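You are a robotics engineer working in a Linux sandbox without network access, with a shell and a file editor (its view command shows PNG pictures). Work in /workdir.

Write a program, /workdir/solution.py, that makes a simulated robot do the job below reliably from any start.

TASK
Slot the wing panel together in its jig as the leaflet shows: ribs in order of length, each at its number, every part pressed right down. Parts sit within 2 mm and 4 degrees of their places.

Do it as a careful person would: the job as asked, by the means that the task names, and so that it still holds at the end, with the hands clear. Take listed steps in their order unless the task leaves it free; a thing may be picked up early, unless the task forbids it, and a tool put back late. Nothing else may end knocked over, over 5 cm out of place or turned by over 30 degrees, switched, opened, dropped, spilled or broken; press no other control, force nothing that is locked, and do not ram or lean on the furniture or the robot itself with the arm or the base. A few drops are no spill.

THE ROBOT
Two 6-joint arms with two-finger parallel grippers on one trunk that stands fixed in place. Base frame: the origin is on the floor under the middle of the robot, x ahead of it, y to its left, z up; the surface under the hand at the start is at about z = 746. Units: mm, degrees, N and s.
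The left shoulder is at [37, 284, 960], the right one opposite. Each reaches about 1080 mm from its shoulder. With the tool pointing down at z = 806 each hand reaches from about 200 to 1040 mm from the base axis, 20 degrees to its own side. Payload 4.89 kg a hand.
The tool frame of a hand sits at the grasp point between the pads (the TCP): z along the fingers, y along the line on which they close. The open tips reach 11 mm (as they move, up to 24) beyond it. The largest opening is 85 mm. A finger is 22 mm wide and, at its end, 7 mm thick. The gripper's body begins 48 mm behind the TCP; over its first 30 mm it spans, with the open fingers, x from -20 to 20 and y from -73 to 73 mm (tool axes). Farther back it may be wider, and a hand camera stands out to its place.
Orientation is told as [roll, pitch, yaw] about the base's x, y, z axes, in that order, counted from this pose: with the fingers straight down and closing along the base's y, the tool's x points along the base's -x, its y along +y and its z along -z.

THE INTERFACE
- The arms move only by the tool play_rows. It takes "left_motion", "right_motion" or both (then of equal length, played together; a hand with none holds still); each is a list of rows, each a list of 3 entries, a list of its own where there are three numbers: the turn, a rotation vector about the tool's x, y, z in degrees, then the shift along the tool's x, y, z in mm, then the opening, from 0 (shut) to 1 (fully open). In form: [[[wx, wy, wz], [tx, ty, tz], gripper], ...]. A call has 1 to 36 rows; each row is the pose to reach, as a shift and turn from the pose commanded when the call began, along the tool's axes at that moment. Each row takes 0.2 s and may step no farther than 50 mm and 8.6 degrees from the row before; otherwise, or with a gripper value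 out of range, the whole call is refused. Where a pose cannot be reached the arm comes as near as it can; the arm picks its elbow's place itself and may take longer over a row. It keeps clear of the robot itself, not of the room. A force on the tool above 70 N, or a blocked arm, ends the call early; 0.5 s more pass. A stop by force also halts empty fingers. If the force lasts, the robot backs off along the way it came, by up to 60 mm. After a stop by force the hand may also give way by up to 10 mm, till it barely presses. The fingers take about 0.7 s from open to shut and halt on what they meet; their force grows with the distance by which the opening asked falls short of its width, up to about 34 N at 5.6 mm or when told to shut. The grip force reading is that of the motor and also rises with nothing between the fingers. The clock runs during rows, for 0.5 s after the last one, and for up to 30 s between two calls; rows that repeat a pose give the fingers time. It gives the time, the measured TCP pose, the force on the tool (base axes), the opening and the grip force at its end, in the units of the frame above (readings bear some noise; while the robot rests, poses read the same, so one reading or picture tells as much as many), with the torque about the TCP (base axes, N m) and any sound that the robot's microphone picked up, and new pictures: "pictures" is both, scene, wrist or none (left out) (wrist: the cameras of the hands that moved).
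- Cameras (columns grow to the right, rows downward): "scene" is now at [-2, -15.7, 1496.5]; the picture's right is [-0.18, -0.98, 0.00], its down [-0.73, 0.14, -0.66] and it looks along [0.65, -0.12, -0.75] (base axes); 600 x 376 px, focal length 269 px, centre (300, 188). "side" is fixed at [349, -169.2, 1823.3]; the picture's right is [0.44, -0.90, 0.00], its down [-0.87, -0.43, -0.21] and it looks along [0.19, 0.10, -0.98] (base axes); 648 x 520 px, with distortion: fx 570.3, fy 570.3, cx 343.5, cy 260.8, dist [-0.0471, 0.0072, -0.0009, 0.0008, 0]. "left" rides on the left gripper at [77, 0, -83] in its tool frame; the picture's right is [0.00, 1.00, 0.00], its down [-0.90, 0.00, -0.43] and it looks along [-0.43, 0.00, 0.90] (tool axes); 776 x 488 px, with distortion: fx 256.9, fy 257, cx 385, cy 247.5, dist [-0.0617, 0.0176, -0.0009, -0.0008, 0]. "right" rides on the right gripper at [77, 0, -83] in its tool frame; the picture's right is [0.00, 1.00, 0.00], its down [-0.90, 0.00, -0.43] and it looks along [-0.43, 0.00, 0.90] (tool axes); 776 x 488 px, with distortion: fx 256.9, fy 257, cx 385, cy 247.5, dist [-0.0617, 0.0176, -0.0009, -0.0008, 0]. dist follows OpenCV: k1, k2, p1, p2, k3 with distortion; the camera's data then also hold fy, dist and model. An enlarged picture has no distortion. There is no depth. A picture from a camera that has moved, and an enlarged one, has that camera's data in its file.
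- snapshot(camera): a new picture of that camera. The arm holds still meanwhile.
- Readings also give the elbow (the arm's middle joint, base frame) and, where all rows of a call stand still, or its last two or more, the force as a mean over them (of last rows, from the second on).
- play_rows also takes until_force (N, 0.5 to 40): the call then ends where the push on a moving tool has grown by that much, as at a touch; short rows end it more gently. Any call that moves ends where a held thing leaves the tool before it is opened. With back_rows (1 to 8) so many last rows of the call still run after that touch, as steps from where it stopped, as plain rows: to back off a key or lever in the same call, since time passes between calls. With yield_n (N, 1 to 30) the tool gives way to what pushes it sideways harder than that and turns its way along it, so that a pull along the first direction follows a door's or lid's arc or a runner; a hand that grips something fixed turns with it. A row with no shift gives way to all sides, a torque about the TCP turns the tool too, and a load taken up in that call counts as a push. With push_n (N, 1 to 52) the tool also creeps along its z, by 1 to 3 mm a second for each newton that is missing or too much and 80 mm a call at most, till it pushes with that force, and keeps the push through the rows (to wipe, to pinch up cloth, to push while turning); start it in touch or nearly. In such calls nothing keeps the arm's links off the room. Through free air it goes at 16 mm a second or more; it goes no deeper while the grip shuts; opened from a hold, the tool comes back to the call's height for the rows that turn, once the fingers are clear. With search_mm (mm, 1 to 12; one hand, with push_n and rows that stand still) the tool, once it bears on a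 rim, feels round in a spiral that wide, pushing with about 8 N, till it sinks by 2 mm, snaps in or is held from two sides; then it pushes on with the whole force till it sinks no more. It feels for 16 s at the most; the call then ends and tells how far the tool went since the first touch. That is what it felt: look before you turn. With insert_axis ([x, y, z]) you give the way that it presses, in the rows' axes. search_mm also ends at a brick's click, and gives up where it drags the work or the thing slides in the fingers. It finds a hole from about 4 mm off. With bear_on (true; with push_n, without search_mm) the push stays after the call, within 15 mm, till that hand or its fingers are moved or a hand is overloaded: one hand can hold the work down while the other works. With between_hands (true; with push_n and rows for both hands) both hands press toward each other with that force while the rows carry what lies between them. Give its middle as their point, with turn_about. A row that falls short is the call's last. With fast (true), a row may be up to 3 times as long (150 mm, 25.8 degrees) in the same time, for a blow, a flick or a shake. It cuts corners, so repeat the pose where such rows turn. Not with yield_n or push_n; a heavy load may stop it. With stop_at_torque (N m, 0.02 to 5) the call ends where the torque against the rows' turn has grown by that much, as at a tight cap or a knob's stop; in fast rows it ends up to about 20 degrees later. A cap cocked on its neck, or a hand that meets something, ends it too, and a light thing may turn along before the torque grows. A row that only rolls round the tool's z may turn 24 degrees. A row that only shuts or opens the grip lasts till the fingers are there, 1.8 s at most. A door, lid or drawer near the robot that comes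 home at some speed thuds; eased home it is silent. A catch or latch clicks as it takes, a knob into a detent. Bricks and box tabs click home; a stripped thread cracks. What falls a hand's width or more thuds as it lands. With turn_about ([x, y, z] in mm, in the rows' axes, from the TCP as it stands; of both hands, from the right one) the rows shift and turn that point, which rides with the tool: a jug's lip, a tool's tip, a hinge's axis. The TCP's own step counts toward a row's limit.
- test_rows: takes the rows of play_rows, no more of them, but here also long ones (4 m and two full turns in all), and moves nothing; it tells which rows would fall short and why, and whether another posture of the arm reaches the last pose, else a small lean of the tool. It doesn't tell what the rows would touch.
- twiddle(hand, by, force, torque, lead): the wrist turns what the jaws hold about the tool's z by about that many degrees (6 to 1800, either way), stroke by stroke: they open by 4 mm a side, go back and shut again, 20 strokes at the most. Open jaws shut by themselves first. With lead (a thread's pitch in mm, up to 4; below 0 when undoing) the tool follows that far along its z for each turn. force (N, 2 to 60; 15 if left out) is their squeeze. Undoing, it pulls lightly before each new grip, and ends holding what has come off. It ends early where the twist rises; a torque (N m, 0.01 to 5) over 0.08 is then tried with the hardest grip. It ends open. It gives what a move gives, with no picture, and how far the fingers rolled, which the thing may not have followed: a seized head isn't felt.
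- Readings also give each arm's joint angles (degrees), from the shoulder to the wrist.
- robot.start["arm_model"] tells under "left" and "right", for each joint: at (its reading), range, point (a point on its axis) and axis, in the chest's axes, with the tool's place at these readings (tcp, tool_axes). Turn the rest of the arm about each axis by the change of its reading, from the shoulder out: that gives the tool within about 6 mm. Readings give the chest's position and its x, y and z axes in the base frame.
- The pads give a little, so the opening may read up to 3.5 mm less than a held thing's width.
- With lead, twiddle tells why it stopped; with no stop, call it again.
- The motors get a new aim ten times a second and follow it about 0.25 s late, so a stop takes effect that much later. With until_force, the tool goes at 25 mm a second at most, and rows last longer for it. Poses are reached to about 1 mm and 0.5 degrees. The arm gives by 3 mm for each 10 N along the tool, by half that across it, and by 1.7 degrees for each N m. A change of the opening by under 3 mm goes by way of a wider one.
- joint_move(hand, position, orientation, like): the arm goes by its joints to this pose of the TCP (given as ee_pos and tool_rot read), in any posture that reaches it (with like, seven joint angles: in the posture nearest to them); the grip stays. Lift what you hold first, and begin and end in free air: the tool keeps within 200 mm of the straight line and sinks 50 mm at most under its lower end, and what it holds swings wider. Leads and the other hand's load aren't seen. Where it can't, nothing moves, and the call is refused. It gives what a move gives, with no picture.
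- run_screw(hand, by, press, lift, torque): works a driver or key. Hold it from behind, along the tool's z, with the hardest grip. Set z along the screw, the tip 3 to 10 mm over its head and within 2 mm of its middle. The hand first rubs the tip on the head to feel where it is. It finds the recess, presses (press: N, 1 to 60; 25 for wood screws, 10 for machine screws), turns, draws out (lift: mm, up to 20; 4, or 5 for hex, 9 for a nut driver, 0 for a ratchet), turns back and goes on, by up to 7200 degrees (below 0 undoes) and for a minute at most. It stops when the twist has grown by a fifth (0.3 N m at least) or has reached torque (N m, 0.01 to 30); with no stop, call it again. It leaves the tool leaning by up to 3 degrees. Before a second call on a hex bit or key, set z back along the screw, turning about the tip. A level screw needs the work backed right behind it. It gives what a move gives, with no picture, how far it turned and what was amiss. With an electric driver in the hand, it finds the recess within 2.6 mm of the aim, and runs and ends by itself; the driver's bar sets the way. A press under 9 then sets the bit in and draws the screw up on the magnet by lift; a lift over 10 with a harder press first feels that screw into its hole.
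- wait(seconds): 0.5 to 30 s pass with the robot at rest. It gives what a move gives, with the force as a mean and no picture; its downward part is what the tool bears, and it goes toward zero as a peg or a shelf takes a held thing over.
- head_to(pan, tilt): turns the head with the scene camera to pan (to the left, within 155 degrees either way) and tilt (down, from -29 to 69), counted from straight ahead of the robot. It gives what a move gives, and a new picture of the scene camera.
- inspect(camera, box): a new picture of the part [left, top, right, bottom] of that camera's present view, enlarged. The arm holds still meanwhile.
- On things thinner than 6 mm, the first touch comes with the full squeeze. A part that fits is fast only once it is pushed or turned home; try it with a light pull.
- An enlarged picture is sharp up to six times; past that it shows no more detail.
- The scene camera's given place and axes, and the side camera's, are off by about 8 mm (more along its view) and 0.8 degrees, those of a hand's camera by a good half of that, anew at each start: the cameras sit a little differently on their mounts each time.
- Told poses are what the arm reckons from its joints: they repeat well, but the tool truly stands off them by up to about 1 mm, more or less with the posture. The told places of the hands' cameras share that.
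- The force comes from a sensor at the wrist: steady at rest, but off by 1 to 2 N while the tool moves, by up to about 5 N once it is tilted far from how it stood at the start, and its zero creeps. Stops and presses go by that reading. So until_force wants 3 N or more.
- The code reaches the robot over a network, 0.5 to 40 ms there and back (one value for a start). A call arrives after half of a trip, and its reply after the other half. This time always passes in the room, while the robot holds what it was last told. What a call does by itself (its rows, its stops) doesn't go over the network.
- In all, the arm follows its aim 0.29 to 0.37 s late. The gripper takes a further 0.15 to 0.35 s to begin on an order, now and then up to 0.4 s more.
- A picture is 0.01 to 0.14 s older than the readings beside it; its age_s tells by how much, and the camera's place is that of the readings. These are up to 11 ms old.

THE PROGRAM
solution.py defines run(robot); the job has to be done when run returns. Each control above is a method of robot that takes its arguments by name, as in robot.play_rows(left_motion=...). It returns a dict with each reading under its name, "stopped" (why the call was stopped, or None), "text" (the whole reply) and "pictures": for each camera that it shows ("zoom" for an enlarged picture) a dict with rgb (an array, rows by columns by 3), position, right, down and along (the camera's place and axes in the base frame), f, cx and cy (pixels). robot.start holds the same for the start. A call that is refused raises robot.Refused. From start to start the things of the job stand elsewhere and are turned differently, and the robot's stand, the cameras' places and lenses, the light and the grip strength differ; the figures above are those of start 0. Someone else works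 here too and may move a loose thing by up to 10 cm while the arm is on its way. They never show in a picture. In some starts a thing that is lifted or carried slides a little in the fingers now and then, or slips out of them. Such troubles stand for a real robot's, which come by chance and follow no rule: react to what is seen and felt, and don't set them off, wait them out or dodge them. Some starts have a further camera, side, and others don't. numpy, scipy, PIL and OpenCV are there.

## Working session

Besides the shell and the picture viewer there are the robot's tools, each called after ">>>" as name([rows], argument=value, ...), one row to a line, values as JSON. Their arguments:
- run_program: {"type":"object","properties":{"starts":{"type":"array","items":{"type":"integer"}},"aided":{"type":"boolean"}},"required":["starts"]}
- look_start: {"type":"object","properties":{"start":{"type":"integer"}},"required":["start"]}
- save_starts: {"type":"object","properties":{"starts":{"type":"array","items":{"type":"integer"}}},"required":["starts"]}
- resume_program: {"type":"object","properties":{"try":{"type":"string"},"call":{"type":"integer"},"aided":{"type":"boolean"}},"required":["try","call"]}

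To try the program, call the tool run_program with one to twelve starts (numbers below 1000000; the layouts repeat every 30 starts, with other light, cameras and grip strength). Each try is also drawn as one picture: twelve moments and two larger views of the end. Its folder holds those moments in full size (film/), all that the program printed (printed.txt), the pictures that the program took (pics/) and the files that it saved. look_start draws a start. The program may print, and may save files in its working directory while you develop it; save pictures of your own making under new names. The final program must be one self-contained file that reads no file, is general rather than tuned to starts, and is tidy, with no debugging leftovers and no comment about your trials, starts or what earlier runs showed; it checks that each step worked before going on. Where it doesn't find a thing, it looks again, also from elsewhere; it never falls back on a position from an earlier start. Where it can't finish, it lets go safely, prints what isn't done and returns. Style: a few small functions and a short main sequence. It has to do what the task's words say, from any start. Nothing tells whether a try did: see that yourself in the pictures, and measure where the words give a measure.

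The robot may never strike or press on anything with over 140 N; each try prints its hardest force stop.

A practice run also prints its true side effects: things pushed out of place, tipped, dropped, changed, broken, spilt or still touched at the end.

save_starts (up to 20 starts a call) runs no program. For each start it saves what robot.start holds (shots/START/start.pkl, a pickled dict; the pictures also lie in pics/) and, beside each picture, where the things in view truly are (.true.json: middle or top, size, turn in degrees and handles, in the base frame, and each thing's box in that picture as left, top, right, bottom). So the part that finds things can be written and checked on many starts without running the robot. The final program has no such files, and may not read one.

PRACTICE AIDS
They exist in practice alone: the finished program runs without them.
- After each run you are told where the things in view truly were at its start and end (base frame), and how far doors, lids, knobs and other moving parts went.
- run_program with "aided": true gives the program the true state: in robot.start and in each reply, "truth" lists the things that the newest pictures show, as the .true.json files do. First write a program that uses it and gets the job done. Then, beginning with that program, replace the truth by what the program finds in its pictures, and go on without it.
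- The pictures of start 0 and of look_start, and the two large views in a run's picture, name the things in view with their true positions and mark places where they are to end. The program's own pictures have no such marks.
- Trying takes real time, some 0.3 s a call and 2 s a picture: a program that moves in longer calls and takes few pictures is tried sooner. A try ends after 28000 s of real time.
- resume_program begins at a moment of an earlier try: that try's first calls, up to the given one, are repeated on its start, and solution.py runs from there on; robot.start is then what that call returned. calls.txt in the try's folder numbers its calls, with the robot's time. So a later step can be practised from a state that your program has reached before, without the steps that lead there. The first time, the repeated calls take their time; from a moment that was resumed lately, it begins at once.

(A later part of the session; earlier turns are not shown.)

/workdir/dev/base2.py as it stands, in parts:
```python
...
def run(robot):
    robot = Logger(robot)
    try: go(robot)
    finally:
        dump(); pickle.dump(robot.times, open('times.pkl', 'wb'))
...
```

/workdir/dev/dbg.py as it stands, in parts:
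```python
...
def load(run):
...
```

>>> run_program(starts=[2,15], aided=true)

```text
start 2: the program ran to its end; ended at 438 s after 275 calls; force stops 0; side effects: none; picture: runs/010_start2/film.png
truly, at the start (base frame, mm): wing rib middle [659.0, 463.0, 766.0], turned -90.0 degrees; wing rib middle [641.0, 436.0, 764.0], turned -90.0 degrees; wing rib middle [672.0, 409.0, 767.0], turned -90.0 degrees; wing rib middle [650.0, 382.0, 765.0], turned -90.0 degrees; wing rib middle [636.0, 355.0, 763.0], turned -90.0 degrees; wing rib middle [663.0, 328.0, 766.0], turned -90.0 degrees; wing rib middle [645.0, 301.0, 764.0], turned -90.0 degrees; wing rib middle [668.0, 274.0, 767.0], turned -90.0 degrees; wing rib middle [654.0, 247.0, 765.0], turned -90.0 degrees; main spar middle [710.0, -212.0, 761.0], turned 0.0 degrees; rear spar middle [710.0, -243.0, 758.0], turned 0.0 degrees; top spar middle [710.0, -274.0, 762.0], turned 0.0 degrees; leading edge strip middle [710.0, -307.0, 758.0], turned 0.0 degrees; trailing edge strip middle [710.0, -346.0, 756.0], turned 0.0 degrees; leaflet middle [949.0, 91.0, 873.0], turned -87.0 degrees; yellow video lead middle [636.0, 569.0, 743.0]
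truly, at the end (base frame, mm): wing rib middle [662.0, 58.0, 765.0], turned -90.0 degrees; wing rib middle [644.0, -94.0, 764.0], turned -90.0 degrees; wing rib middle [676.0, 172.0, 767.0], turned -90.0 degrees; wing rib middle [653.0, -18.0, 765.0], turned -90.0 degrees; wing rib middle [640.0, -132.0, 763.0], turned -90.0 degrees; wing rib middle [667.0, 96.0, 766.0], turned -90.0 degrees; wing rib middle [649.0, -56.0, 764.0], turned -90.0 degrees; wing rib middle [672.0, 134.0, 767.0], turned -90.0 degrees; wing rib middle [658.0, 20.0, 765.0], turned -90.0 degrees; main spar middle [614.0, 20.0, 761.0], turned 90.0 degrees; rear spar middle [660.0, 20.0, 758.0], turned 90.0 degrees; top spar middle [636.0, 19.0, 773.0], turned -90.0 degrees; leading edge strip middle [585.0, 19.0, 762.0], turned -90.0 degrees; trailing edge strip middle [734.0, 20.0, 756.0], turned -103.0 degrees; yellow video lead middle [636.0, 569.0, 743.0]; yellow video plug middle [729.0, 545.0, 746.0], turned -90.0 degrees
d pose now lies on the row's line, as far along as th []
    down [-0.19 -0.18 -0.41 -0.2  -0.15  0.25] [ 0.2 -0.5  0.4]
    press [-0.19 -0.28 -0.41 -0.2  -0.15  0.25] [-3.1   2.11 14.9 ]
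  after [-0.19 -0.32 -0.   -0.2  -0.05  0.36] 0.86 0.96 (array([ 46.39, -75.17,  -0.41]), 0, 0, [752.0, 776.0])
== rib 8 217 343.7 look [ 0.12 -1.19  0.    0.    0.   -0.  ] 1.00 1.00
  shut [ 0.11 -0.13  0.2   0.3  -0.4  -0.11] [-0.1 -0.6  0.9] 3.8 26.7
  held [-0.09 -0.36 -1.86 -0.2   0.76  0.16] 0.78 0.88 opening 3.8 obs [ 0.65 -0.12  0.04 -0.01 -0.    0.2 ] (array([  46.88, -113.17,   17.59]), 0, 1, [770.0, 795.0])
   [230 t=361.7] stopped in row 7 (left hand): the force on the tool changed by as much as was asked; the commanded pose now lies on the row's line, as far along as th []
    down [-0.14 -0.1   8.22 -0.   -0.24  0.14] [ 0.2 -0.   0. ]
    wiggle [ 0.36 -0.2  -0.28 -0.   -0.24  0.14] [-1.4  0.4  4.3]
    press [ 0.36 -0.3  -0.28 -0.   -0.24  0.14] [-3.4   2.31 14.4 ]
  after [ 0.6  -0.25 -0.09  0.2   0.07  0.28] 0.78 0.89 (array([  46.88, -113.17,   -0.41]), 0, 0, [752.0, 775.0])
== rib 9 236 373.5 look [ 0.69 -0.97  0.    0.    0.   -0.  ] 1.00 0.96
  shut [ 0.11  0.14 -0.    0.1  -0.3   0.09] [-0.3 -2.5  0.9] 3.8 26.4
  held [ 0.09  0.18  0.2  -0.05  0.2   0.12] 0.85 0.86 opening 3.8 obs [-0.11  0.39  0.06 -0.05 -0.    0.11] (array([  47.36, -151.17,   22.59]), 0, 0, [775.0, 797.0])
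   [249 t=390.6] stopped in row 7 (left hand): the force on the tool changed by as much as was asked; the commanded pose now lies on the row's line, as far along as th []
    down [-0.31 -0.28  8.4  -0.45  0.2   0.1 ] [ 0.2 -0.1  0.9]
    wiggle [-0.35  0.12  5.6  -0.45  0.1   0.1 ] [0.6 0.4 0.9]
    wiggle [-0.16 -0.18 -0.5  -0.45  0.3   0.1 ] [0.3 0.5 4.5]
    press [-0.11 -0.28 -0.5  -0.45  0.2   0.1 ] [-2.29  2.7  14.1 ]
  after [-0.3  -0.3  -0.25  0.2   0.    0.04] 0.88 0.73 (array([  46.36, -151.17,   -0.41]), 0, 0, [752.0, 774.0])
== top spar 256 406.6 look [0.64 1.1  0.   0.   0.   0.07] 0.98 1.00
  shut [ 0.86  0.43 -0.5   0.4   0.2  -0.03] [ 0.   1.2 -0.1] 3.8 25.8
  held [ 0.08  0.48 -0.31 -0.15 -0.09  0.16] 0.97 0.00 opening 3.8 obs [-0.11  0.48 -0.41 -0.08 -0.3   0.17] (array([ 108.44, -232.19,   44.59]), 160, 0, [797.0, 818.0])
    down [ 0.61 -0.01 -1.15 -0.25 -0.19  0.01] [-0.4  0.2  0.5]
    press [ 0.81 -0.07 -1.14  0.05 -0.19  0.01] [-2.8 -2.2 14.7]
  after [-0.49 -0.02 -0.59  0.15 -0.   -0.1 ] 0.90 0.82 (array([46.51, -0.17, 10.59]), 90, 0, [763.0, 783.0])

start 15: the program ran to its end; ended at 494 s after 292 calls; force stops 0; side effects: none; picture: runs/010_start15/film.png
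truly, at the start (base frame, mm): wing rib middle [609.0, 363.0, 766.0], turned -90.0 degrees; wing rib middle [591.0, 336.0, 764.0], turned -90.0 degrees; wing rib middle [622.0, 309.0, 767.0], turned -90.0 degrees; wing rib middle [600.0, 282.0, 765.0], turned -90.0 degrees; wing rib middle [586.0, 255.0, 763.0], turned -90.0 degrees; wing rib middle [613.0, 228.0, 766.0], turned -90.0 degrees; wing rib middle [595.0, 201.0, 764.0], turned -90.0 degrees; wing rib middle [618.0, 174.0, 767.0], turned -90.0 degrees; wing rib middle [604.0, 147.0, 765.0], turned -90.0 degrees; main spar middle [660.0, -312.0, 761.0], turned 0.0 degrees; rear spar middle [572.0, -101.0, 758.0], turned -135.0 degrees; top spar middle [660.0, -374.0, 762.0], turned 0.0 degrees; leading edge strip middle [729.0, -507.0, 746.0], turned -176.0 degrees; trailing edge strip middle [660.0, -446.0, 756.0], turned 0.0 degrees; leaflet middle [896.0, -61.0, 873.0], turned -89.0 degrees; yellow video plug middle [679.0, 445.0, 746.0], turned -90.0 degrees
truly, at the end (base frame, mm): wing rib middle [612.0, -43.0, 765.0], turned -90.0 degrees; wing rib middle [594.0, -195.0, 764.0], turned -90.0 degrees; wing rib middle [625.0, 71.0, 767.0], turned -90.0 degrees; wing rib middle [603.0, -119.0, 765.0], turned -90.0 degrees; wing rib middle [590.0, -233.0, 763.0], turned -90.0 degrees; wing rib middle [616.0, -5.0, 766.0], turned -90.0 degrees; wing rib middle [599.0, -157.0, 764.0], turned -90.0 degrees; wing rib middle [621.0, 33.0, 767.0], turned -90.0 degrees; wing rib middle [608.0, -81.0, 765.0], turned -90.0 degrees; main spar middle [564.0, -81.0, 761.0], turned 90.0 degrees; rear spar middle [610.0, -81.0, 758.0], turned 90.0 degrees; top spar middle [586.0, -82.0, 773.0], turned -90.0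 degrees; leading edge strip middle [535.0, -80.0, 758.0], turned -90.0 degrees; trailing edge strip middle [684.0, -80.0, 756.0], turned -103.0 degrees; yellow video lead middle [586.0, 469.0, 743.0]; yellow video plug middle [679.0, 445.0, 746.0], turned -90.0 degrees
24 0.32 (array([ 48.04, -75.49,   8.29]), 0, 1, [760.0, 785.0])
== rib 8 233 395.5 look [-2.73 -0.81  0.    0.    0.    0.28] 1.00 1.00
  shut [ 0.41 -0.32 -0.08  0.    0.    0.07] [-0.1  1.8  0.4] 3.9 41.4
  held [-1.08 -0.15 -0.21  0.    0.14  0.06] 0.82 0.88 opening 3.9 obs [ 0.05 -0.05 -0.23 -0.12  0.   -0.04] (array([  48.43, -113.49,   20.29]), 0, 0, [772.0, 795.0])
   [246 t=413.1] stopped in row 7 (left hand): the force on the tool changed by as much as was asked; the commanded pose now lies on the row's line, as far along as th []
    down [-0.05 -0.37  8.68  0.1   0.14 -0.22] [0.6 0.5 1.8]
    wiggle [ 0.3  -0.57  8.48  0.1   0.24 -0.22] [-0.5  1.1  6.8]
    wiggle [-0.1  -0.67  8.68  0.1   0.24 -0.12] [-0.7  0.9  4.8]
    press [-0.26 -0.77  8.28  0.1   0.34 -0.12] [-2.5  3.2 16.5]
  after [-0.26 -0.05 -0.74 -0.05  0.16  0.04] 0.22 0.29 (array([  47.43, -114.49,    8.29]), 0, 1, [760.0, 784.0])
== rib 9 253 429.1 look [-1.62 -0.73  0.    0.    0.    0.2 ] 1.00 0.95
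  shut [-0.13  0.31  0.22 -0.    0.1   0.19] [ 0.8 -0.4 -0.9] 3.9 41.5
  held [-0.91  0.12  2.67 -0.2  -1.82 -0.16] 0.59 0.79 opening 3.9 obs [-0.4   0.25 -0.24 -0.12  0.   -0.04] (array([  47.82, -151.49,   23.29]), 0, 0, [775.0, 797.0])
   [266 t=446.4] stopped in row 7 (left hand): the force on the tool changed by as much as was asked; the commanded pose now lies on the row's line, as far along as th []
    down [-0.37 -0.59 10.94  0.    0.18 -0.12] [ 0.3 -0.5  1.2]
    wiggle [-0.27 -0.79 10.45  0.    0.38 -0.12] [-0.1  0.4  6.1]
    wiggle [-0.32 -0.89 10.55  0.    0.28 -0.12] [-0.4 -0.1  4.6]
    press [-0.37 -1.14  8.44 -0.1   0.18 -0.12] [ 0.6  1.  13. ]
  after [-0.98  0.    0.02  0.    0.22  0.01] 0.87 0.71 (array([  46.82, -152.49,    0.29]), 0, 0, [752.0, 774.0])
== top spar 273 463.2 look [1.17 0.   0.   0.   0.   0.12] 0.93 1.00
  shut [ 0.03  0.04  0.1  -0.    0.2   0.02] [-0.1  0.2  0.4] 3.9 40.3
  held [ 0.48  0.3  -0.   -0.05 -0.    0.2 ] 0.97 1.00 opening 3.9 obs [ 0.2  -0.33  0.03  0.01 -0.   -0.12] (array([ 108.68, -239.66,   45.29]), 163, 0, [797.0, 818.0])
   [286 t=483.4] stopped in row 8 (right hand): the force on the tool changed by as much as was asked; the commanded pose now lies on the row's line, as far along as t []
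    down [-1.22  0.09  0.35 -0.35  0.2   0.26] [-0.5  0.4  0.9]
    press [-1.12  0.02  0.25 -0.35  0.2   0.16] [-3.7  -0.99 14.1 ]
  after [-1.72  0.3  -0.03 -0.05 -0.02 -0.03] 0.89 0.88 (array([47.34, -1.49, 11.29]), 90, 0, [763.0, 783.0])
```

```bash
cd /workdir
for r in 010_start2 010_start15; do echo "#### $r"; grep -v "force on the tool changed" runs/$r/printed.txt | sed 's/array//g; s/obs \[[^]]*\]//' | grep -v "shut\|press" | cut -c1-135 | head -58; done; python3 - <<'EOF'
import pickle,numpy as np
T=pickle.load(open('/workdir/runs/010_start15/times.pkl','rb'))
print(sum(t[1] for t in T),len(T),sum(t[3] for t in T))
EOF
```

```text
#### 010_start2
right cal [589.49  19.15 752.41] 0.019389286196679054 [-1.74  1.73 -9.6 ] [ 0.36  0.3  -0.24] 0.91015625
left cal [590.02  20.01 751.71] 0.10841832286387626 [1.05 2.55 3.09] [ 0.14 -0.12  0.07] 0.90703125
CAL done 15 51.3
== main spar 16 53.8 look [ 0.42  1.    0.    0.    0.   -0.  ] 1.00 0.91
  held [ 0.09 -0.09 -0.4  -0.1   0.09 -0.02] 0.97 0.87 opening 3.8  (([22.51, -0.16, 10.59]), -90, 0, [763.0, 783.0])
    down [-0.05  0.77 -0.71 -0.2  -0.11 -0.14] [ 0.3 -0.8  0.7]
  after [-0.08  0.1  -0.48 -0.25  0.03  0.04] 0.91 0.89 (([24.52,  0.84, -0.41]), -90, 0, [752.0, 770.0])
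== rear spar 34 80.9 look [0.38 0.83 0.   0.   0.   0.04] 1.00 0.84
  held [ 0.12 -0.24 -0.22 -0.15 -0.    0.04] 0.94 0.80 opening 3.8  (([68.52,  0.83, 11.59]), -90, 0, [764.0, 778.0])
    down [ 0.17  0.04 -0.72  0.15 -0.    0.06] [0.8 0.2 2. ]
  after [ 0.25 -0.02 -0.68  0.05 -0.   -0.  ] 0.96 0.87 (([70.51, -0.17, -0.41]), -90, 0, [752.0, 765.0])
== leading edge 51 105.2 look [ 0.64  1.55  0.    0.    0.   -0.08] 0.89 1.00
  held [ 0.41  0.45 -1.68 -0.1   0.36 -0.22] 0.96 0.75 opening 10.1  (([-2.49, -0.15, 10.59]), 90, 1, [763.0, 776.0])
    down [ 0.18  0.39  4.71 -0.3  -0.04 -0.32] [-0.5 -0.4  0.4]
    wiggle [-0.06  0.33  3.21  0.    0.26 -0.32] [-1.2 -0.9  6.8]
    wiggle [ 0.19  0.43  3.21  0.    0.16 -0.32] [-0.9 -0.6  5.1]
  after [-0.55 -0.23  3.2  -0.35  1.4  -0.08] 1.00 1.00 (([-4.49, -0.15, -0.41]), 90, 1, [752.0, 771.0])
== trailing edge 70 137.0 look [ 0.86  1.3   0.    0.    0.   -0.  ] 1.00 1.00
  held [-1.11 -0.3  -0.3  -0.4  -0.   -0.24] 0.92 0.95 opening 15.7  (([143.51,  -0.2 ,  10.59]), 77, 0, [763.0, 772.0])
    down [ 0.09 -0.16 -0.5   0.1   0.1  -0.13] [-0.9 -0.7  4. ]
  after [ 0.21  0.4  -0.71 -0.4  -0.   -0.03] 0.95 0.90 (([144.52,   0.8 ,  -0.41]), 77, 0, [752.0, 760.0])
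== rib 1 87 160.7 look [ 0.5  -1.27  0.    0.    0.    0.05] 1.00 0.98
  held [-0.29  0.3   0.28  0.2  -0.03  0.22] 0.95 0.92 opening 3.8  (([ 45.47, 153.84,  22.59]), 0, 0, [775.0, 805.0])
    down [-0.45  0.46 -0.13  0.2   0.07  0.25] [0.6 0.4 0.6]
  after [-0.35 -0.4   0.11 -0.45 -0.02  0.12] 0.96 0.90 (([ 45.47, 153.84,  -0.41]), 0, 0, [752.0, 782.0])
== rib 2 106 189.1 look [ 0.07 -1.1   0.    0.    0.    0.09] 1.00 1.00
  held [-0.4  -0.24  0.21  0.35  0.13  0.4 ] 0.96 0.90 opening 3.8  (([ 44.95, 114.84,  23.59]), 0, 0, [776.0, 805.0])
    down [-0.09 -0.81 -0.6   0.15  0.13 -0.03] [-0.2  0.1  1.2]
  after [-0.3  -0.11 -0.6  -0.   -0.13 -0.18] 0.95 0.95 (([ 45.95, 114.83,  -0.41]), 0, 0, [752.0, 781.0])
== rib 3 124 212.1 look [ 0.57 -1.22  0.    0.    0.    0.04] 1.00 1.00
  held [-0.45  0.09 -0.18 -0.3  -0.07  0.01] 0.96 0.96 opening 3.8  (([45.44, 76.84, 21.59]), 0, 0, [774.0, 802.0])
    down [ 0.11  0.52  4.52  0.1  -0.07  0.03] [-0.2 -0.5  0.3]
    wiggle [-0.14  0.22 -0.59  0.1  -0.17  0.03] [0.6 0.2 2.8]
  after [-0.3  -0.25 -0.    0.05 -0.2   0.  ] 0.96 0.89 (([45.44, 76.84, -0.41]), 0, 0, [752.0, 780.0])
== rib 4 143 239.8 look [ 0.16 -1.24  0.    0.    0.   -0.02] 1.00 1.00
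  held [ 0.25 -0.2   0.56 -0.3  -0.07  0.24] 0.99 1.00 opening 3.8  (([45.93, 39.83, 21.59]), 0, 0, [774.0, 801.0])
    down [-0.05 -0.03  8.76  0.2   0.03 -0.3 ] [0.5 0.3 1.2]
    wiggle [ 0.21  0.07  6.25  0.2  -0.07 -0.3 ] [1.1 0.5 1.8]
    wiggle [ 0.76 -0.23 -0.05  0.2  -0.17 -0.3 ] [-0.5  0.2  4.9]
  after [ 0.44 -0.05 -0.15  0.1   0.2   0.2 ] 0.93 0.94 (([46.93, 38.83, -0.41]), 0, 0, [752.0, 779.0])
== rib 5 163 270.4 look [ 0.31 -1.16  0.    0.    0.    0.05] 1.00 0.98
  held [-0.02  0.1   0.73 -0.25  0.08  0.24] 0.86 0.99 opening 3.8  (([45.42,  0.84, 22.59]), 0, 0, [775.0, 802.0])
    down [-0.03  0.   -0.38  0.35 -0.32  0.27] [ 0.1 -0.3  0.6]
  after [-0.06 -0.4  -0.06  0.3  -0.4  -0.28] 0.93 0.93 (([45.42,  0.84, -0.41]), 0, 0, [752.0, 778.0])
== rib 6 181 294.2 look [ 0.07 -1.16  0.    0.    0.   -0.03] 1.00 1.00
  held [-0.06  0.3   0.11  0.05  0.14  0.16] 0.81 0.99 opening 3.8  (([ 45.9 , -36.17,  21.59]), 0, 0, [774.0, 799.0])
    down [ 0.17 -0.17  0.09  0.15 -0.36 -0.38] [ 0.6 -0.3  1. ]
  after [-0.32 -0.38 -0.05  0.1   0.2  -0.18] 0.88 1.00 (([ 45.9 , -37.17,  -0.41]), 0, 0, [752.0, 777.0])
== rib 7 199 318.3 look [ 0.43 -1.19  0.    0.    0.    0.03] 1.00 1.00
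  held [-0.15  0.18  0.3  -0.2  -0.15  0.24] 0.81 0.91 opening 3.8  (([ 45.39, -75.16,  22.59]), 0, 0, [775.0, 800.0])
    down [-0.19 -0.18 -0.41 -0.2  -0.15  0.25] [ 0.2 -0.5  0.4]
  after [-0.19 -0.32 -0.   -0.2  -0.05  0.36] 0.86 0.96 (([ 46.39, -75.17,  -0.41]), 0, 0, [752.0, 776.0])
== rib 8 217 343.7 look [ 0.12 -1.19  0.    0.    0.   -0.  ] 1.00 1.00
  held [-0.09 -0.36 -1.86 -0.2   0.76  0.16] 0.78 0.88 opening 3.8  (([  46.88, -113.17,   17.59]), 0, 1, [770.0, 795.0])
    down [-0.14 -0.1   8.22 -0.   -0.24  0.14] [ 0.2 -0.   0. ]
    wiggle [ 0.36 -0.2  -0.28 -0.   -0.24  0.14] [-1.4  0.4  4.3]
  after [ 0.6  -0.25 -0.09  0.2   0.07  0.28] 0.78 0.89 (([  46.88, -113.17,   -0.41]), 0, 0, [752.0, 775.0])
== rib 9 236 373.5 look [ 0.69 -0.97  0.    0.    0.   -0.  ] 1.00 0.96
#### 010_start15
right cal [538.65 -80.64 751.71] 0.16056179311321864 [-1.49  0.41  5.18] [0.34 0.14 0.47] 0.86171875
left cal [540.08 -80.04 751.84] 0.04829233294199257 [-2.18  2.72 -1.98] [ 0.35  0.14 -0.13] 0.86875
CAL done 15 51.9
== rear spar 17 57.7 look [-1.31  0.42  0.    0.    0.    0.14] 0.95 0.93
  park [-0.8   0.44  0.39  0.   -0.1  -0.02] [0.2 0.3 1.5] 3.9
== main spar 26 76.4 look [1.58 0.28 0.   0.   0.   0.15] 0.99 0.96
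  held [-0.88 -0.33  0.1   0.05  0.09 -0.09] 0.97 0.89 opening 3.9  (([23.35,  0.58, 12.29]), -90, 0, [764.0, 784.0])
    down [ 0.12  0.36  1.99 -0.25 -0.11 -0.  ] [ 0.2 -0.  -0.1]
    wiggle [-0.27  0.3   0.19 -0.15  0.29  0.  ] [1.4 1.4 4.9]
  after [-0.3   0.15  0.32 -0.1  -0.   -0.01] 0.91 0.91 (([25.35,  0.57,  0.29]), -90, 0, [752.0, 770.0])
== rear spar 47 113.6 look [ 0.64 -0.28  0.    0.    0.    0.1 ] 0.99 0.92
  held [-0.43 -0.75  0.6   0.45  0.01  0.35] 0.97 0.80 opening 3.9  (([71.35, -0.56, 13.29]), -90, 0, [765.0, 778.0])
    down [-0.16 -0.59  0.41 -0.05  0.01 -0.05] [-0.2  0.1  0.9]
  after [-0.14 -0.05  0.22 -0.25  0.   -0.04] 0.96 0.86 (([71.35,  0.44,  0.29]), -90, 0, [752.0, 765.0])
== leading edge 65 139.8 look [-0.45  0.31  0.    0.    0.    0.36] 0.96 0.83
  held [ 0.    0.42 -0.52 -0.05  0.03  0.  ] 0.99 1.00 opening 9.9  (([-4.65,  0.66, 13.29]), 90, 0, [765.0, 777.0])
    down [ 0.27 -0.38 -0.13  0.15 -0.17  0.  ] [0.6 0.3 0.6]
  after [ 0.63  0.22  0.22 -0.2   0.   -0.07] 0.96 1.00 (([-3.65,  0.66,  0.29]), 90, 0, [752.0, 764.0])
== trailing edge 82 164.3 look [ 1.45 -0.09  0.    0.    0.    0.15] 1.00 1.00
  held [-0.6   0.59  0.46 -0.05 -0.09 -0.26] 0.92 1.00 opening 15.6  (([145.35,  -0.76,  12.29]), 77, 0, [764.0, 774.0])
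    down [ 0.28 -0.33  4.64 -0.25 -0.09  0.05] [ 0.   0.3 -0.7]
    wiggle [ 0.08  0.58  0.54 -0.35 -0.39 -0.15] [-0.1  0.   3.9]
  after [ 0.23  0.15  0.46  0.2  -0.   -0.08] 0.91 0.90 (([145.35,   0.24,   0.29]), 77, 0, [752.0, 760.0])
== rib 1 100 192.3 look [-1.62 -0.88  0.    0.    0.    0.12] 1.00 1.00
  held [-0.45 -0.28 -0.76 -0.4  -0.05 -0.12] 0.92 0.88 opening 3.9  (([ 47.67, 152.51,  22.29]), 0, 0, [774.0, 805.0])
    down [ 0.27 -0.17 -0.67 -0.1  -0.05 -0.06] [-0.7  0.6  3.1]
  after [ 0.3  -0.45 -0.15 -0.4   0.   -0.08] 0.94 0.98 (([ 47.67, 152.51,   0.29]), 0, 0, [752.0, 782.0])
== rib 2 117 219.0 look [-2.19 -0.78  0.    0.    0.    0.16] 1.00 1.00
  held [-0.3   0.   -0.99 -0.25  0.2   0.32] 0.96 0.95 opening 3.9  (([ 47.07, 114.51,  22.29]), 0, 0, [774.0, 803.0])
    down [ 0.21  0.35 -0.51 -0.25 -0.1   0.22] [ 0.3 -0.4  0.1]
  after [ 0.15 -0.35 -0.34  0.15 -0.   -0.1 ] 0.96 0.98 (([ 48.07, 114.51,   0.29]), 0, 0, [752.0, 781.0])
== rib 3 135 241.6 look [-1.38 -0.5   0.    0.    0.    0.2 ] 1.00 1.00
  held [-0.8  -0.08 -0.52 -0.4   0.11  0.09] 0.92 0.93 opening 3.9  (([47.46, 76.51, 21.29]), 0, 0, [773.0, 801.0])
    down [-0.51 -0.06 -0.34  0.3   0.01  0.13] [-0.8 -0.7  1. ]
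  after [-0.56 -0.15 -0.55 -0.05 -0.16 -0.24] 0.91 0.95 (([47.46, 76.51,  0.29]), 0, 0, [752.0, 780.0])
== rib 4 153 266.0 look [-2.19 -0.81  0.    0.    0.    0.2 ] 1.00 1.00
  held [-0.55 -0.36 -0.6  -0.    0.    0.  ] 0.87 0.93 opening 3.9  (([45.86, 38.52, 22.29]), 0, 0, [774.0, 802.0])
    down [ 0.    0.25  8.49 -0.    0.    0.04] [-0.4 -0.3  1.4]
    wiggle [ 0.44 -0.15  8.29 -0.    0.1   0.04] [-1.4  0.3  4.9]
    wiggle [ 0.54 -0.85  8.19 -0.    0.1   0.04] [-0.7  0.7  5.8]
  after [-0.4  -0.4  -0.25  0.15  0.   -0.2 ] 0.98 0.98 (([46.86, 38.51,  0.29]), 0, 1, [752.0, 779.0])
== rib 5 173 298.7 look [-1.6  -0.84  0.    0.    0.    0.22] 1.00 1.00
  held [-0.88 -0.46 -0.1  -0.25  0.15  0.02] 0.88 0.94 opening 3.9  (([46.25,  0.52, 22.29]), 0, 0, [774.0, 800.0])
    down [ 0.65 -0.67  8.88 -0.25  0.25  0.08] [ 0.6 -0.5  1.3]
    wiggle [ 0.31 -0.43  8.68 -0.35  0.15  0.08] [-0.3 -0.9  7.1]
    wiggle [ 0.46 -0.73  8.78 -0.35  0.05  0.08] [ 0.2 -1.1  5.3]
  after [ 0.3  -0.1  -1.26  0.1  -0.2  -0.32] 0.25 0.30 (([48.25,  0.51,  8.29]), 0, 1, [760.0, 787.0])
== rib 6 193 331.1 look [-2.28 -0.81  0.    0.    0.    0.07] 1.00 1.00
  held [-0.74 -0.54 -0.    0.05  0.19  0.08] 0.82 0.93 opening 3.9  (([ 46.64, -37.49,  22.29]), 0, 0, [774.0, 799.0])
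    down [ 0.43 -0.37  8.97 -0.05 -0.21 -0.21] [-0.3 -0.9  0.8]
    wiggle [-0.13 -0.67  8.68 -0.05 -0.11 -0.21] [0.2 0.6 4.2]
    wiggle [ 0.21 -0.77  8.58 -0.05 -0.01 -0.31] [-1.4  0.9  5.5]
  after [-0.69 -0.1  -0.43  0.    0.19  0.16] 0.91 1.00 (([ 47.64, -38.49,   0.29]), 0, 0, [752.0, 777.0])
== rib 7 213 363.2 look [-1.76 -0.72  0.    0.    0.    0.23] 1.00 1.00
  held [-0.93  0.3  -0.3  -0.25  0.2  -0.12] 0.76 0.85 opening 3.9  (([ 49.04, -75.49,  21.29]), 0, 0, [773.0, 797.0])
    down [-0.35  0.57  8.68  0.25 -0.    0.35] [0. 0. 1.]
    wiggle [0.04 0.07 8.39 0.25 0.2  0.35] [-1.4  0.3  4.7]
    wiggle [ 0.14 -0.08  8.39  0.15  0.2   0.35] [-1.1  0.7  4.9]
737.476420879364 292 86
```

```bash
cd /workdir; ls; ls src dev runs; wc -l src/* dev/*.py; nproc; free -g
```

```text
dev
pics
runs
shots
solution.py
src
start0
dev:
base1.py
base2.py
build.sh
cal0.py
dbg.py
explore_head.py
lib.py
mont.py
p1.py
p2.py
prof.py
show.py
t1.py

runs:
003_start2
004_start27
005_start2
006_start2
007_start2
007_start7
008_start2
009_start2
010_start15
010_start2

src:
a_geom.py
b_kit.py
c_view.py
d_fit.py
e_hand.py
   56 src/a_geom.py
  106 src/b_kit.py
  121 src/c_view.py
   73 src/d_fit.py
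  124 src/e_hand.py
   69 dev/base1.py
  105 dev/base2.py
   82 dev/cal0.py
   56 dev/dbg.py
   38 dev/explore_head.py
  480 dev/lib.py
    9 dev/mont.py
   14 dev/p1.py
   10 dev/p2.py
   10 dev/prof.py
   13 dev/show.py
   14 dev/t1.py
 1380 total
2
               total        used        free      shared  buff/cache   available
Mem:               3           0           3           0           0           3
Swap:              0           0           0
```

```bash
cd /workdir; cat src/a_geom.py src/b_kit.py
```

```text
"""Slots the wing panel together in its jig.

Both hand cameras are calibrated on the plan that is printed on the jig, and all work is then
done in the jig's frame: x along the ribs from their noses, y towards rib 1, z up from the
board. Units are mm, degrees and N.
"""
import cv2
import numpy as np
from numpy.linalg import inv, norm
from scipy.ndimage import gaussian_filter1d
from scipy.optimize import least_squares
from scipy.spatial.transform import Rotation


class Trouble(Exception):
    """A step did not work."""


# ---------------------------------------------------------------- frames

def frame(shift=(0, 0, 0), turn=(0, 0, 0)):
    """The pose with this shift and this rotation vector."""
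    pose = np.eye(4)
    pose[:3, :3] = Rotation.from_rotvec(turn, degrees=True).as_matrix()
    pose[:3, 3] = shift
    return pose


def flat(x=0, y=0, z=0, yaw=0):
    return frame((x, y, z), (0, 0, yaw))


def turn_of(pose):
    return Rotation.from_matrix(pose[:3, :3]).as_rotvec(degrees=True)


def yaw_of(pose):
    return np.degrees(np.arctan2(pose[1, 0], pose[0, 0]))


def carry(pose, points):
    return np.asarray(points, float) @ pose[:3, :3].T + pose[:3, 3]


def unit(vectors):
    return vectors / (norm(vectors, axis=-1, keepdims=True) + 1e-12)


DOWN = frame(turn=(0, 180, 0))


def tool(x, y, z, yaw=0, pitch=0, roll=0):
    """A hand's pose, with the angles counted from fingers straight down."""
    return flat(x, y, z, yaw) @ frame(turn=(0, pitch, 0)) @ frame(turn=(roll, 0, 0)) @ DOWN


# ---------------------------------------------------------------- the kit

STATIONS = 152.0 - 38 * np.arange(9)
SWEEP = np.degrees(np.arctan2(9, 38))
TABLE = -12.0
TIP = 24.0


class Solid:
    """A prism: an outline in the x-z plane with a depth along y, then mapped by axes."""

    def __init__(self, outline, depth, axes=np.eye(3)):
        self.outline, self.axes = np.array(outline, float), np.array(axes, float)
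        self.low = np.insert(self.outline.min(0), 1, -depth / 2)
        self.high = np.insert(self.outline.max(0), 1, depth / 2)
        mask = np.zeros((np.ceil(np.ptp(self.outline, axis=0)[::-1] * 4) + 3).astype(int), np.uint8)
        cv2.fillPoly(mask, [np.round((self.outline - self.low[::2]) * 4 + 1).astype(np.int32)], 1)
        self.mask = cv2.erode(mask, np.ones((3, 3)))

    def hides(self, pose, points, eye):
        """Which points this solid, standing at pose, hides from the eye."""
        start, end = (carry(inv(pose), p) @ inv(self.axes).T for p in (points, eye))
        ray = end - start + 1e-9
        bounds = (np.array([self.low + .05, self.high - .05])[:, None] - start) / ray
        enter, leave = np.maximum(bounds.min(0).max(1), 0), np.minimum(bounds.max(0).min(1), 1)
        hit = enter < leave
        share = np.linspace(enter[hit], leave[hit], 15)[..., None]
        cells = (((start[hit] + share * ray[hit]) - self.low) * 4 + 1.5).astype(int)
        hit[hit] = self.mask[cells[..., 2], cells[..., 0]].any(0)
        return hit


class Part(Solid):
    """A piece of the kit: x along it, y across, z up. It knows its edges and its place."""

    def __init__(self, name, place, outline, depth, axes=np.eye(3), bevel=0.0, grip=(0, .7), symmetric=False):
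        super().__init__(outline, depth, axes)
        self.name, self.place, self.grip, self.symmetric = name, place, grip, symmetric
        self.pose, self.done = None, False
        corners, half = np.insert(self.outline, 1, 0, axis=1), np.array([0, depth / 2, 0])
        self.corners = np.r_[corners - half, corners + half] @ self.axes.T
        self.length, self.width, self.height = np.ptp(self.corners, axis=0)
        outward = unit(np.cross([0, 1, 0], np.roll(corners, -1, 0) - corners))
        corners[:, 2] = np.maximum(corners[:, 2], bevel)
        edges = [(c + s * half, run, n, (0, s, 0)) for s in (-1, 1)
                 for c, run, n in zip(corners, np.roll(corners, -1, 0) - corners, outward) if norm(run) > 3]
        edges += [(c - half, 2 * half, n, m) for c, n, m in zip(corners, outward, np.roll(outward, 1, 0))
                  if n @ m < .89]
        rows = []
        for start, run, one, other in edges:
            count = int(max(2, norm(run) / (6 if norm(run) > 20 else 2)))
            rows += [(start + run * (k + .5) / count, run, one, other) for k in range(count)]
        points, runs, *normals = np.array(rows).transpose(1, 0, 2)
        self.points, self.tangents = points @ self.axes.T, unit(runs @ self.axes.T)
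        self.normals = unit(np.array(normals) @ inv(self.axes))


def notched_spar(name, height, x):
    notch = [(3.2, height), (2.2, height - 1), (2.2, height / 2)]
    notch += [(-a, b) for a, b in notch[::-1]]
    top = [(y + a, b) for y in STATIONS for a, b in notch]
    outline = [(-165, 0), (165, 0), (165, height), *top, (-165, height)]
    return Part(name, flat(x, 0, 0, 90), outline, 4, grip=(0, 2), symmetric=True)


def edge_strip(name, place, length, top, skew=0.0):
    side = top[0][0]
    section = [(-side, 1), (1 - side, 0), (side - 1, 0), (side, 1), *top]
    return Part(name, place, section, length, [[skew, 1, 0], [1, 0, 0], [0, 0, 1]])


def rib(number):
    length, height = 180 - 9 * number, 31 - number
    nose, tail = -45.4, length - 45.4
    under = [(x + a, b) for x, depth in ((-22, 9.2), (24, 6.7))
             for a, b in ((-2.2, 0), (-2.2, depth), (2.2, depth), (2.2, 0))]
    outline = [(nose, 0), *under, (tail, 0), (tail, 8.5), (.74 * length - 62, .82 * height),
               (8, .98 * height), (2.2, .985 * height), (2.2, 11), (-2.2, 11), (-2.2, .993 * height),
               (-9.5, height), (-23.5, .96 * height), (-36, .8 * height), (nose, .46 * height)]
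    return Part(f"rib {number}", flat(46, STATIONS[number - 1]), outline, 4, bevel=1, grip=(1, 8))


def kit():
    """The parts in the leaflet's order."""
    return [notched_spar("main spar", 18, 24), notched_spar("rear spar", 13, 70),
            edge_strip("leading edge", flat(-5, 0, 0, 90), 330, [(5, 5.2), (3, 9), (-1, 11.5), (-5, 12)]),
            edge_strip("trailing edge", flat(144.2, 0, 0, 90 - SWEEP), 339.1, [(7.8, 8.4), (-7.8, 4)], -9 / 38),
            *(rib(number) for number in range(1, 10)),
            Part("top spar", flat(46, 0, 11, 90), [(-165, 0), (165, 0), (165, 20.3), (-165, 11.8)], 4,
                 bevel=.9, grip=(19, 3))]


def printed_plan():
    """Points between the plan's double lines: x, y, the direction across, the lines' distance."""
    rows = [(x, y, 0, 1, 4) for k, y in enumerate(STATIONS) for x in np.arange(8, 165 - 9 * k, 6)
            if min(abs(x - 24), abs(x - 70)) > 7]
    rows += [(x, y - along, 1, 0, gap) for x, gap in ((-5, 10), (24, 4), (70, 4))
             for y in STATIONS[1:7] for along in (9, 15, 22, 29)]
    across = unit(np.array([38, -9]))
    rows += [(144.2 + y * 9 / 38, y, *across, 15.6) for y in np.arange(-112, 113, 7)]
    return np.array(rows)


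PLAN = printed_plan()
```

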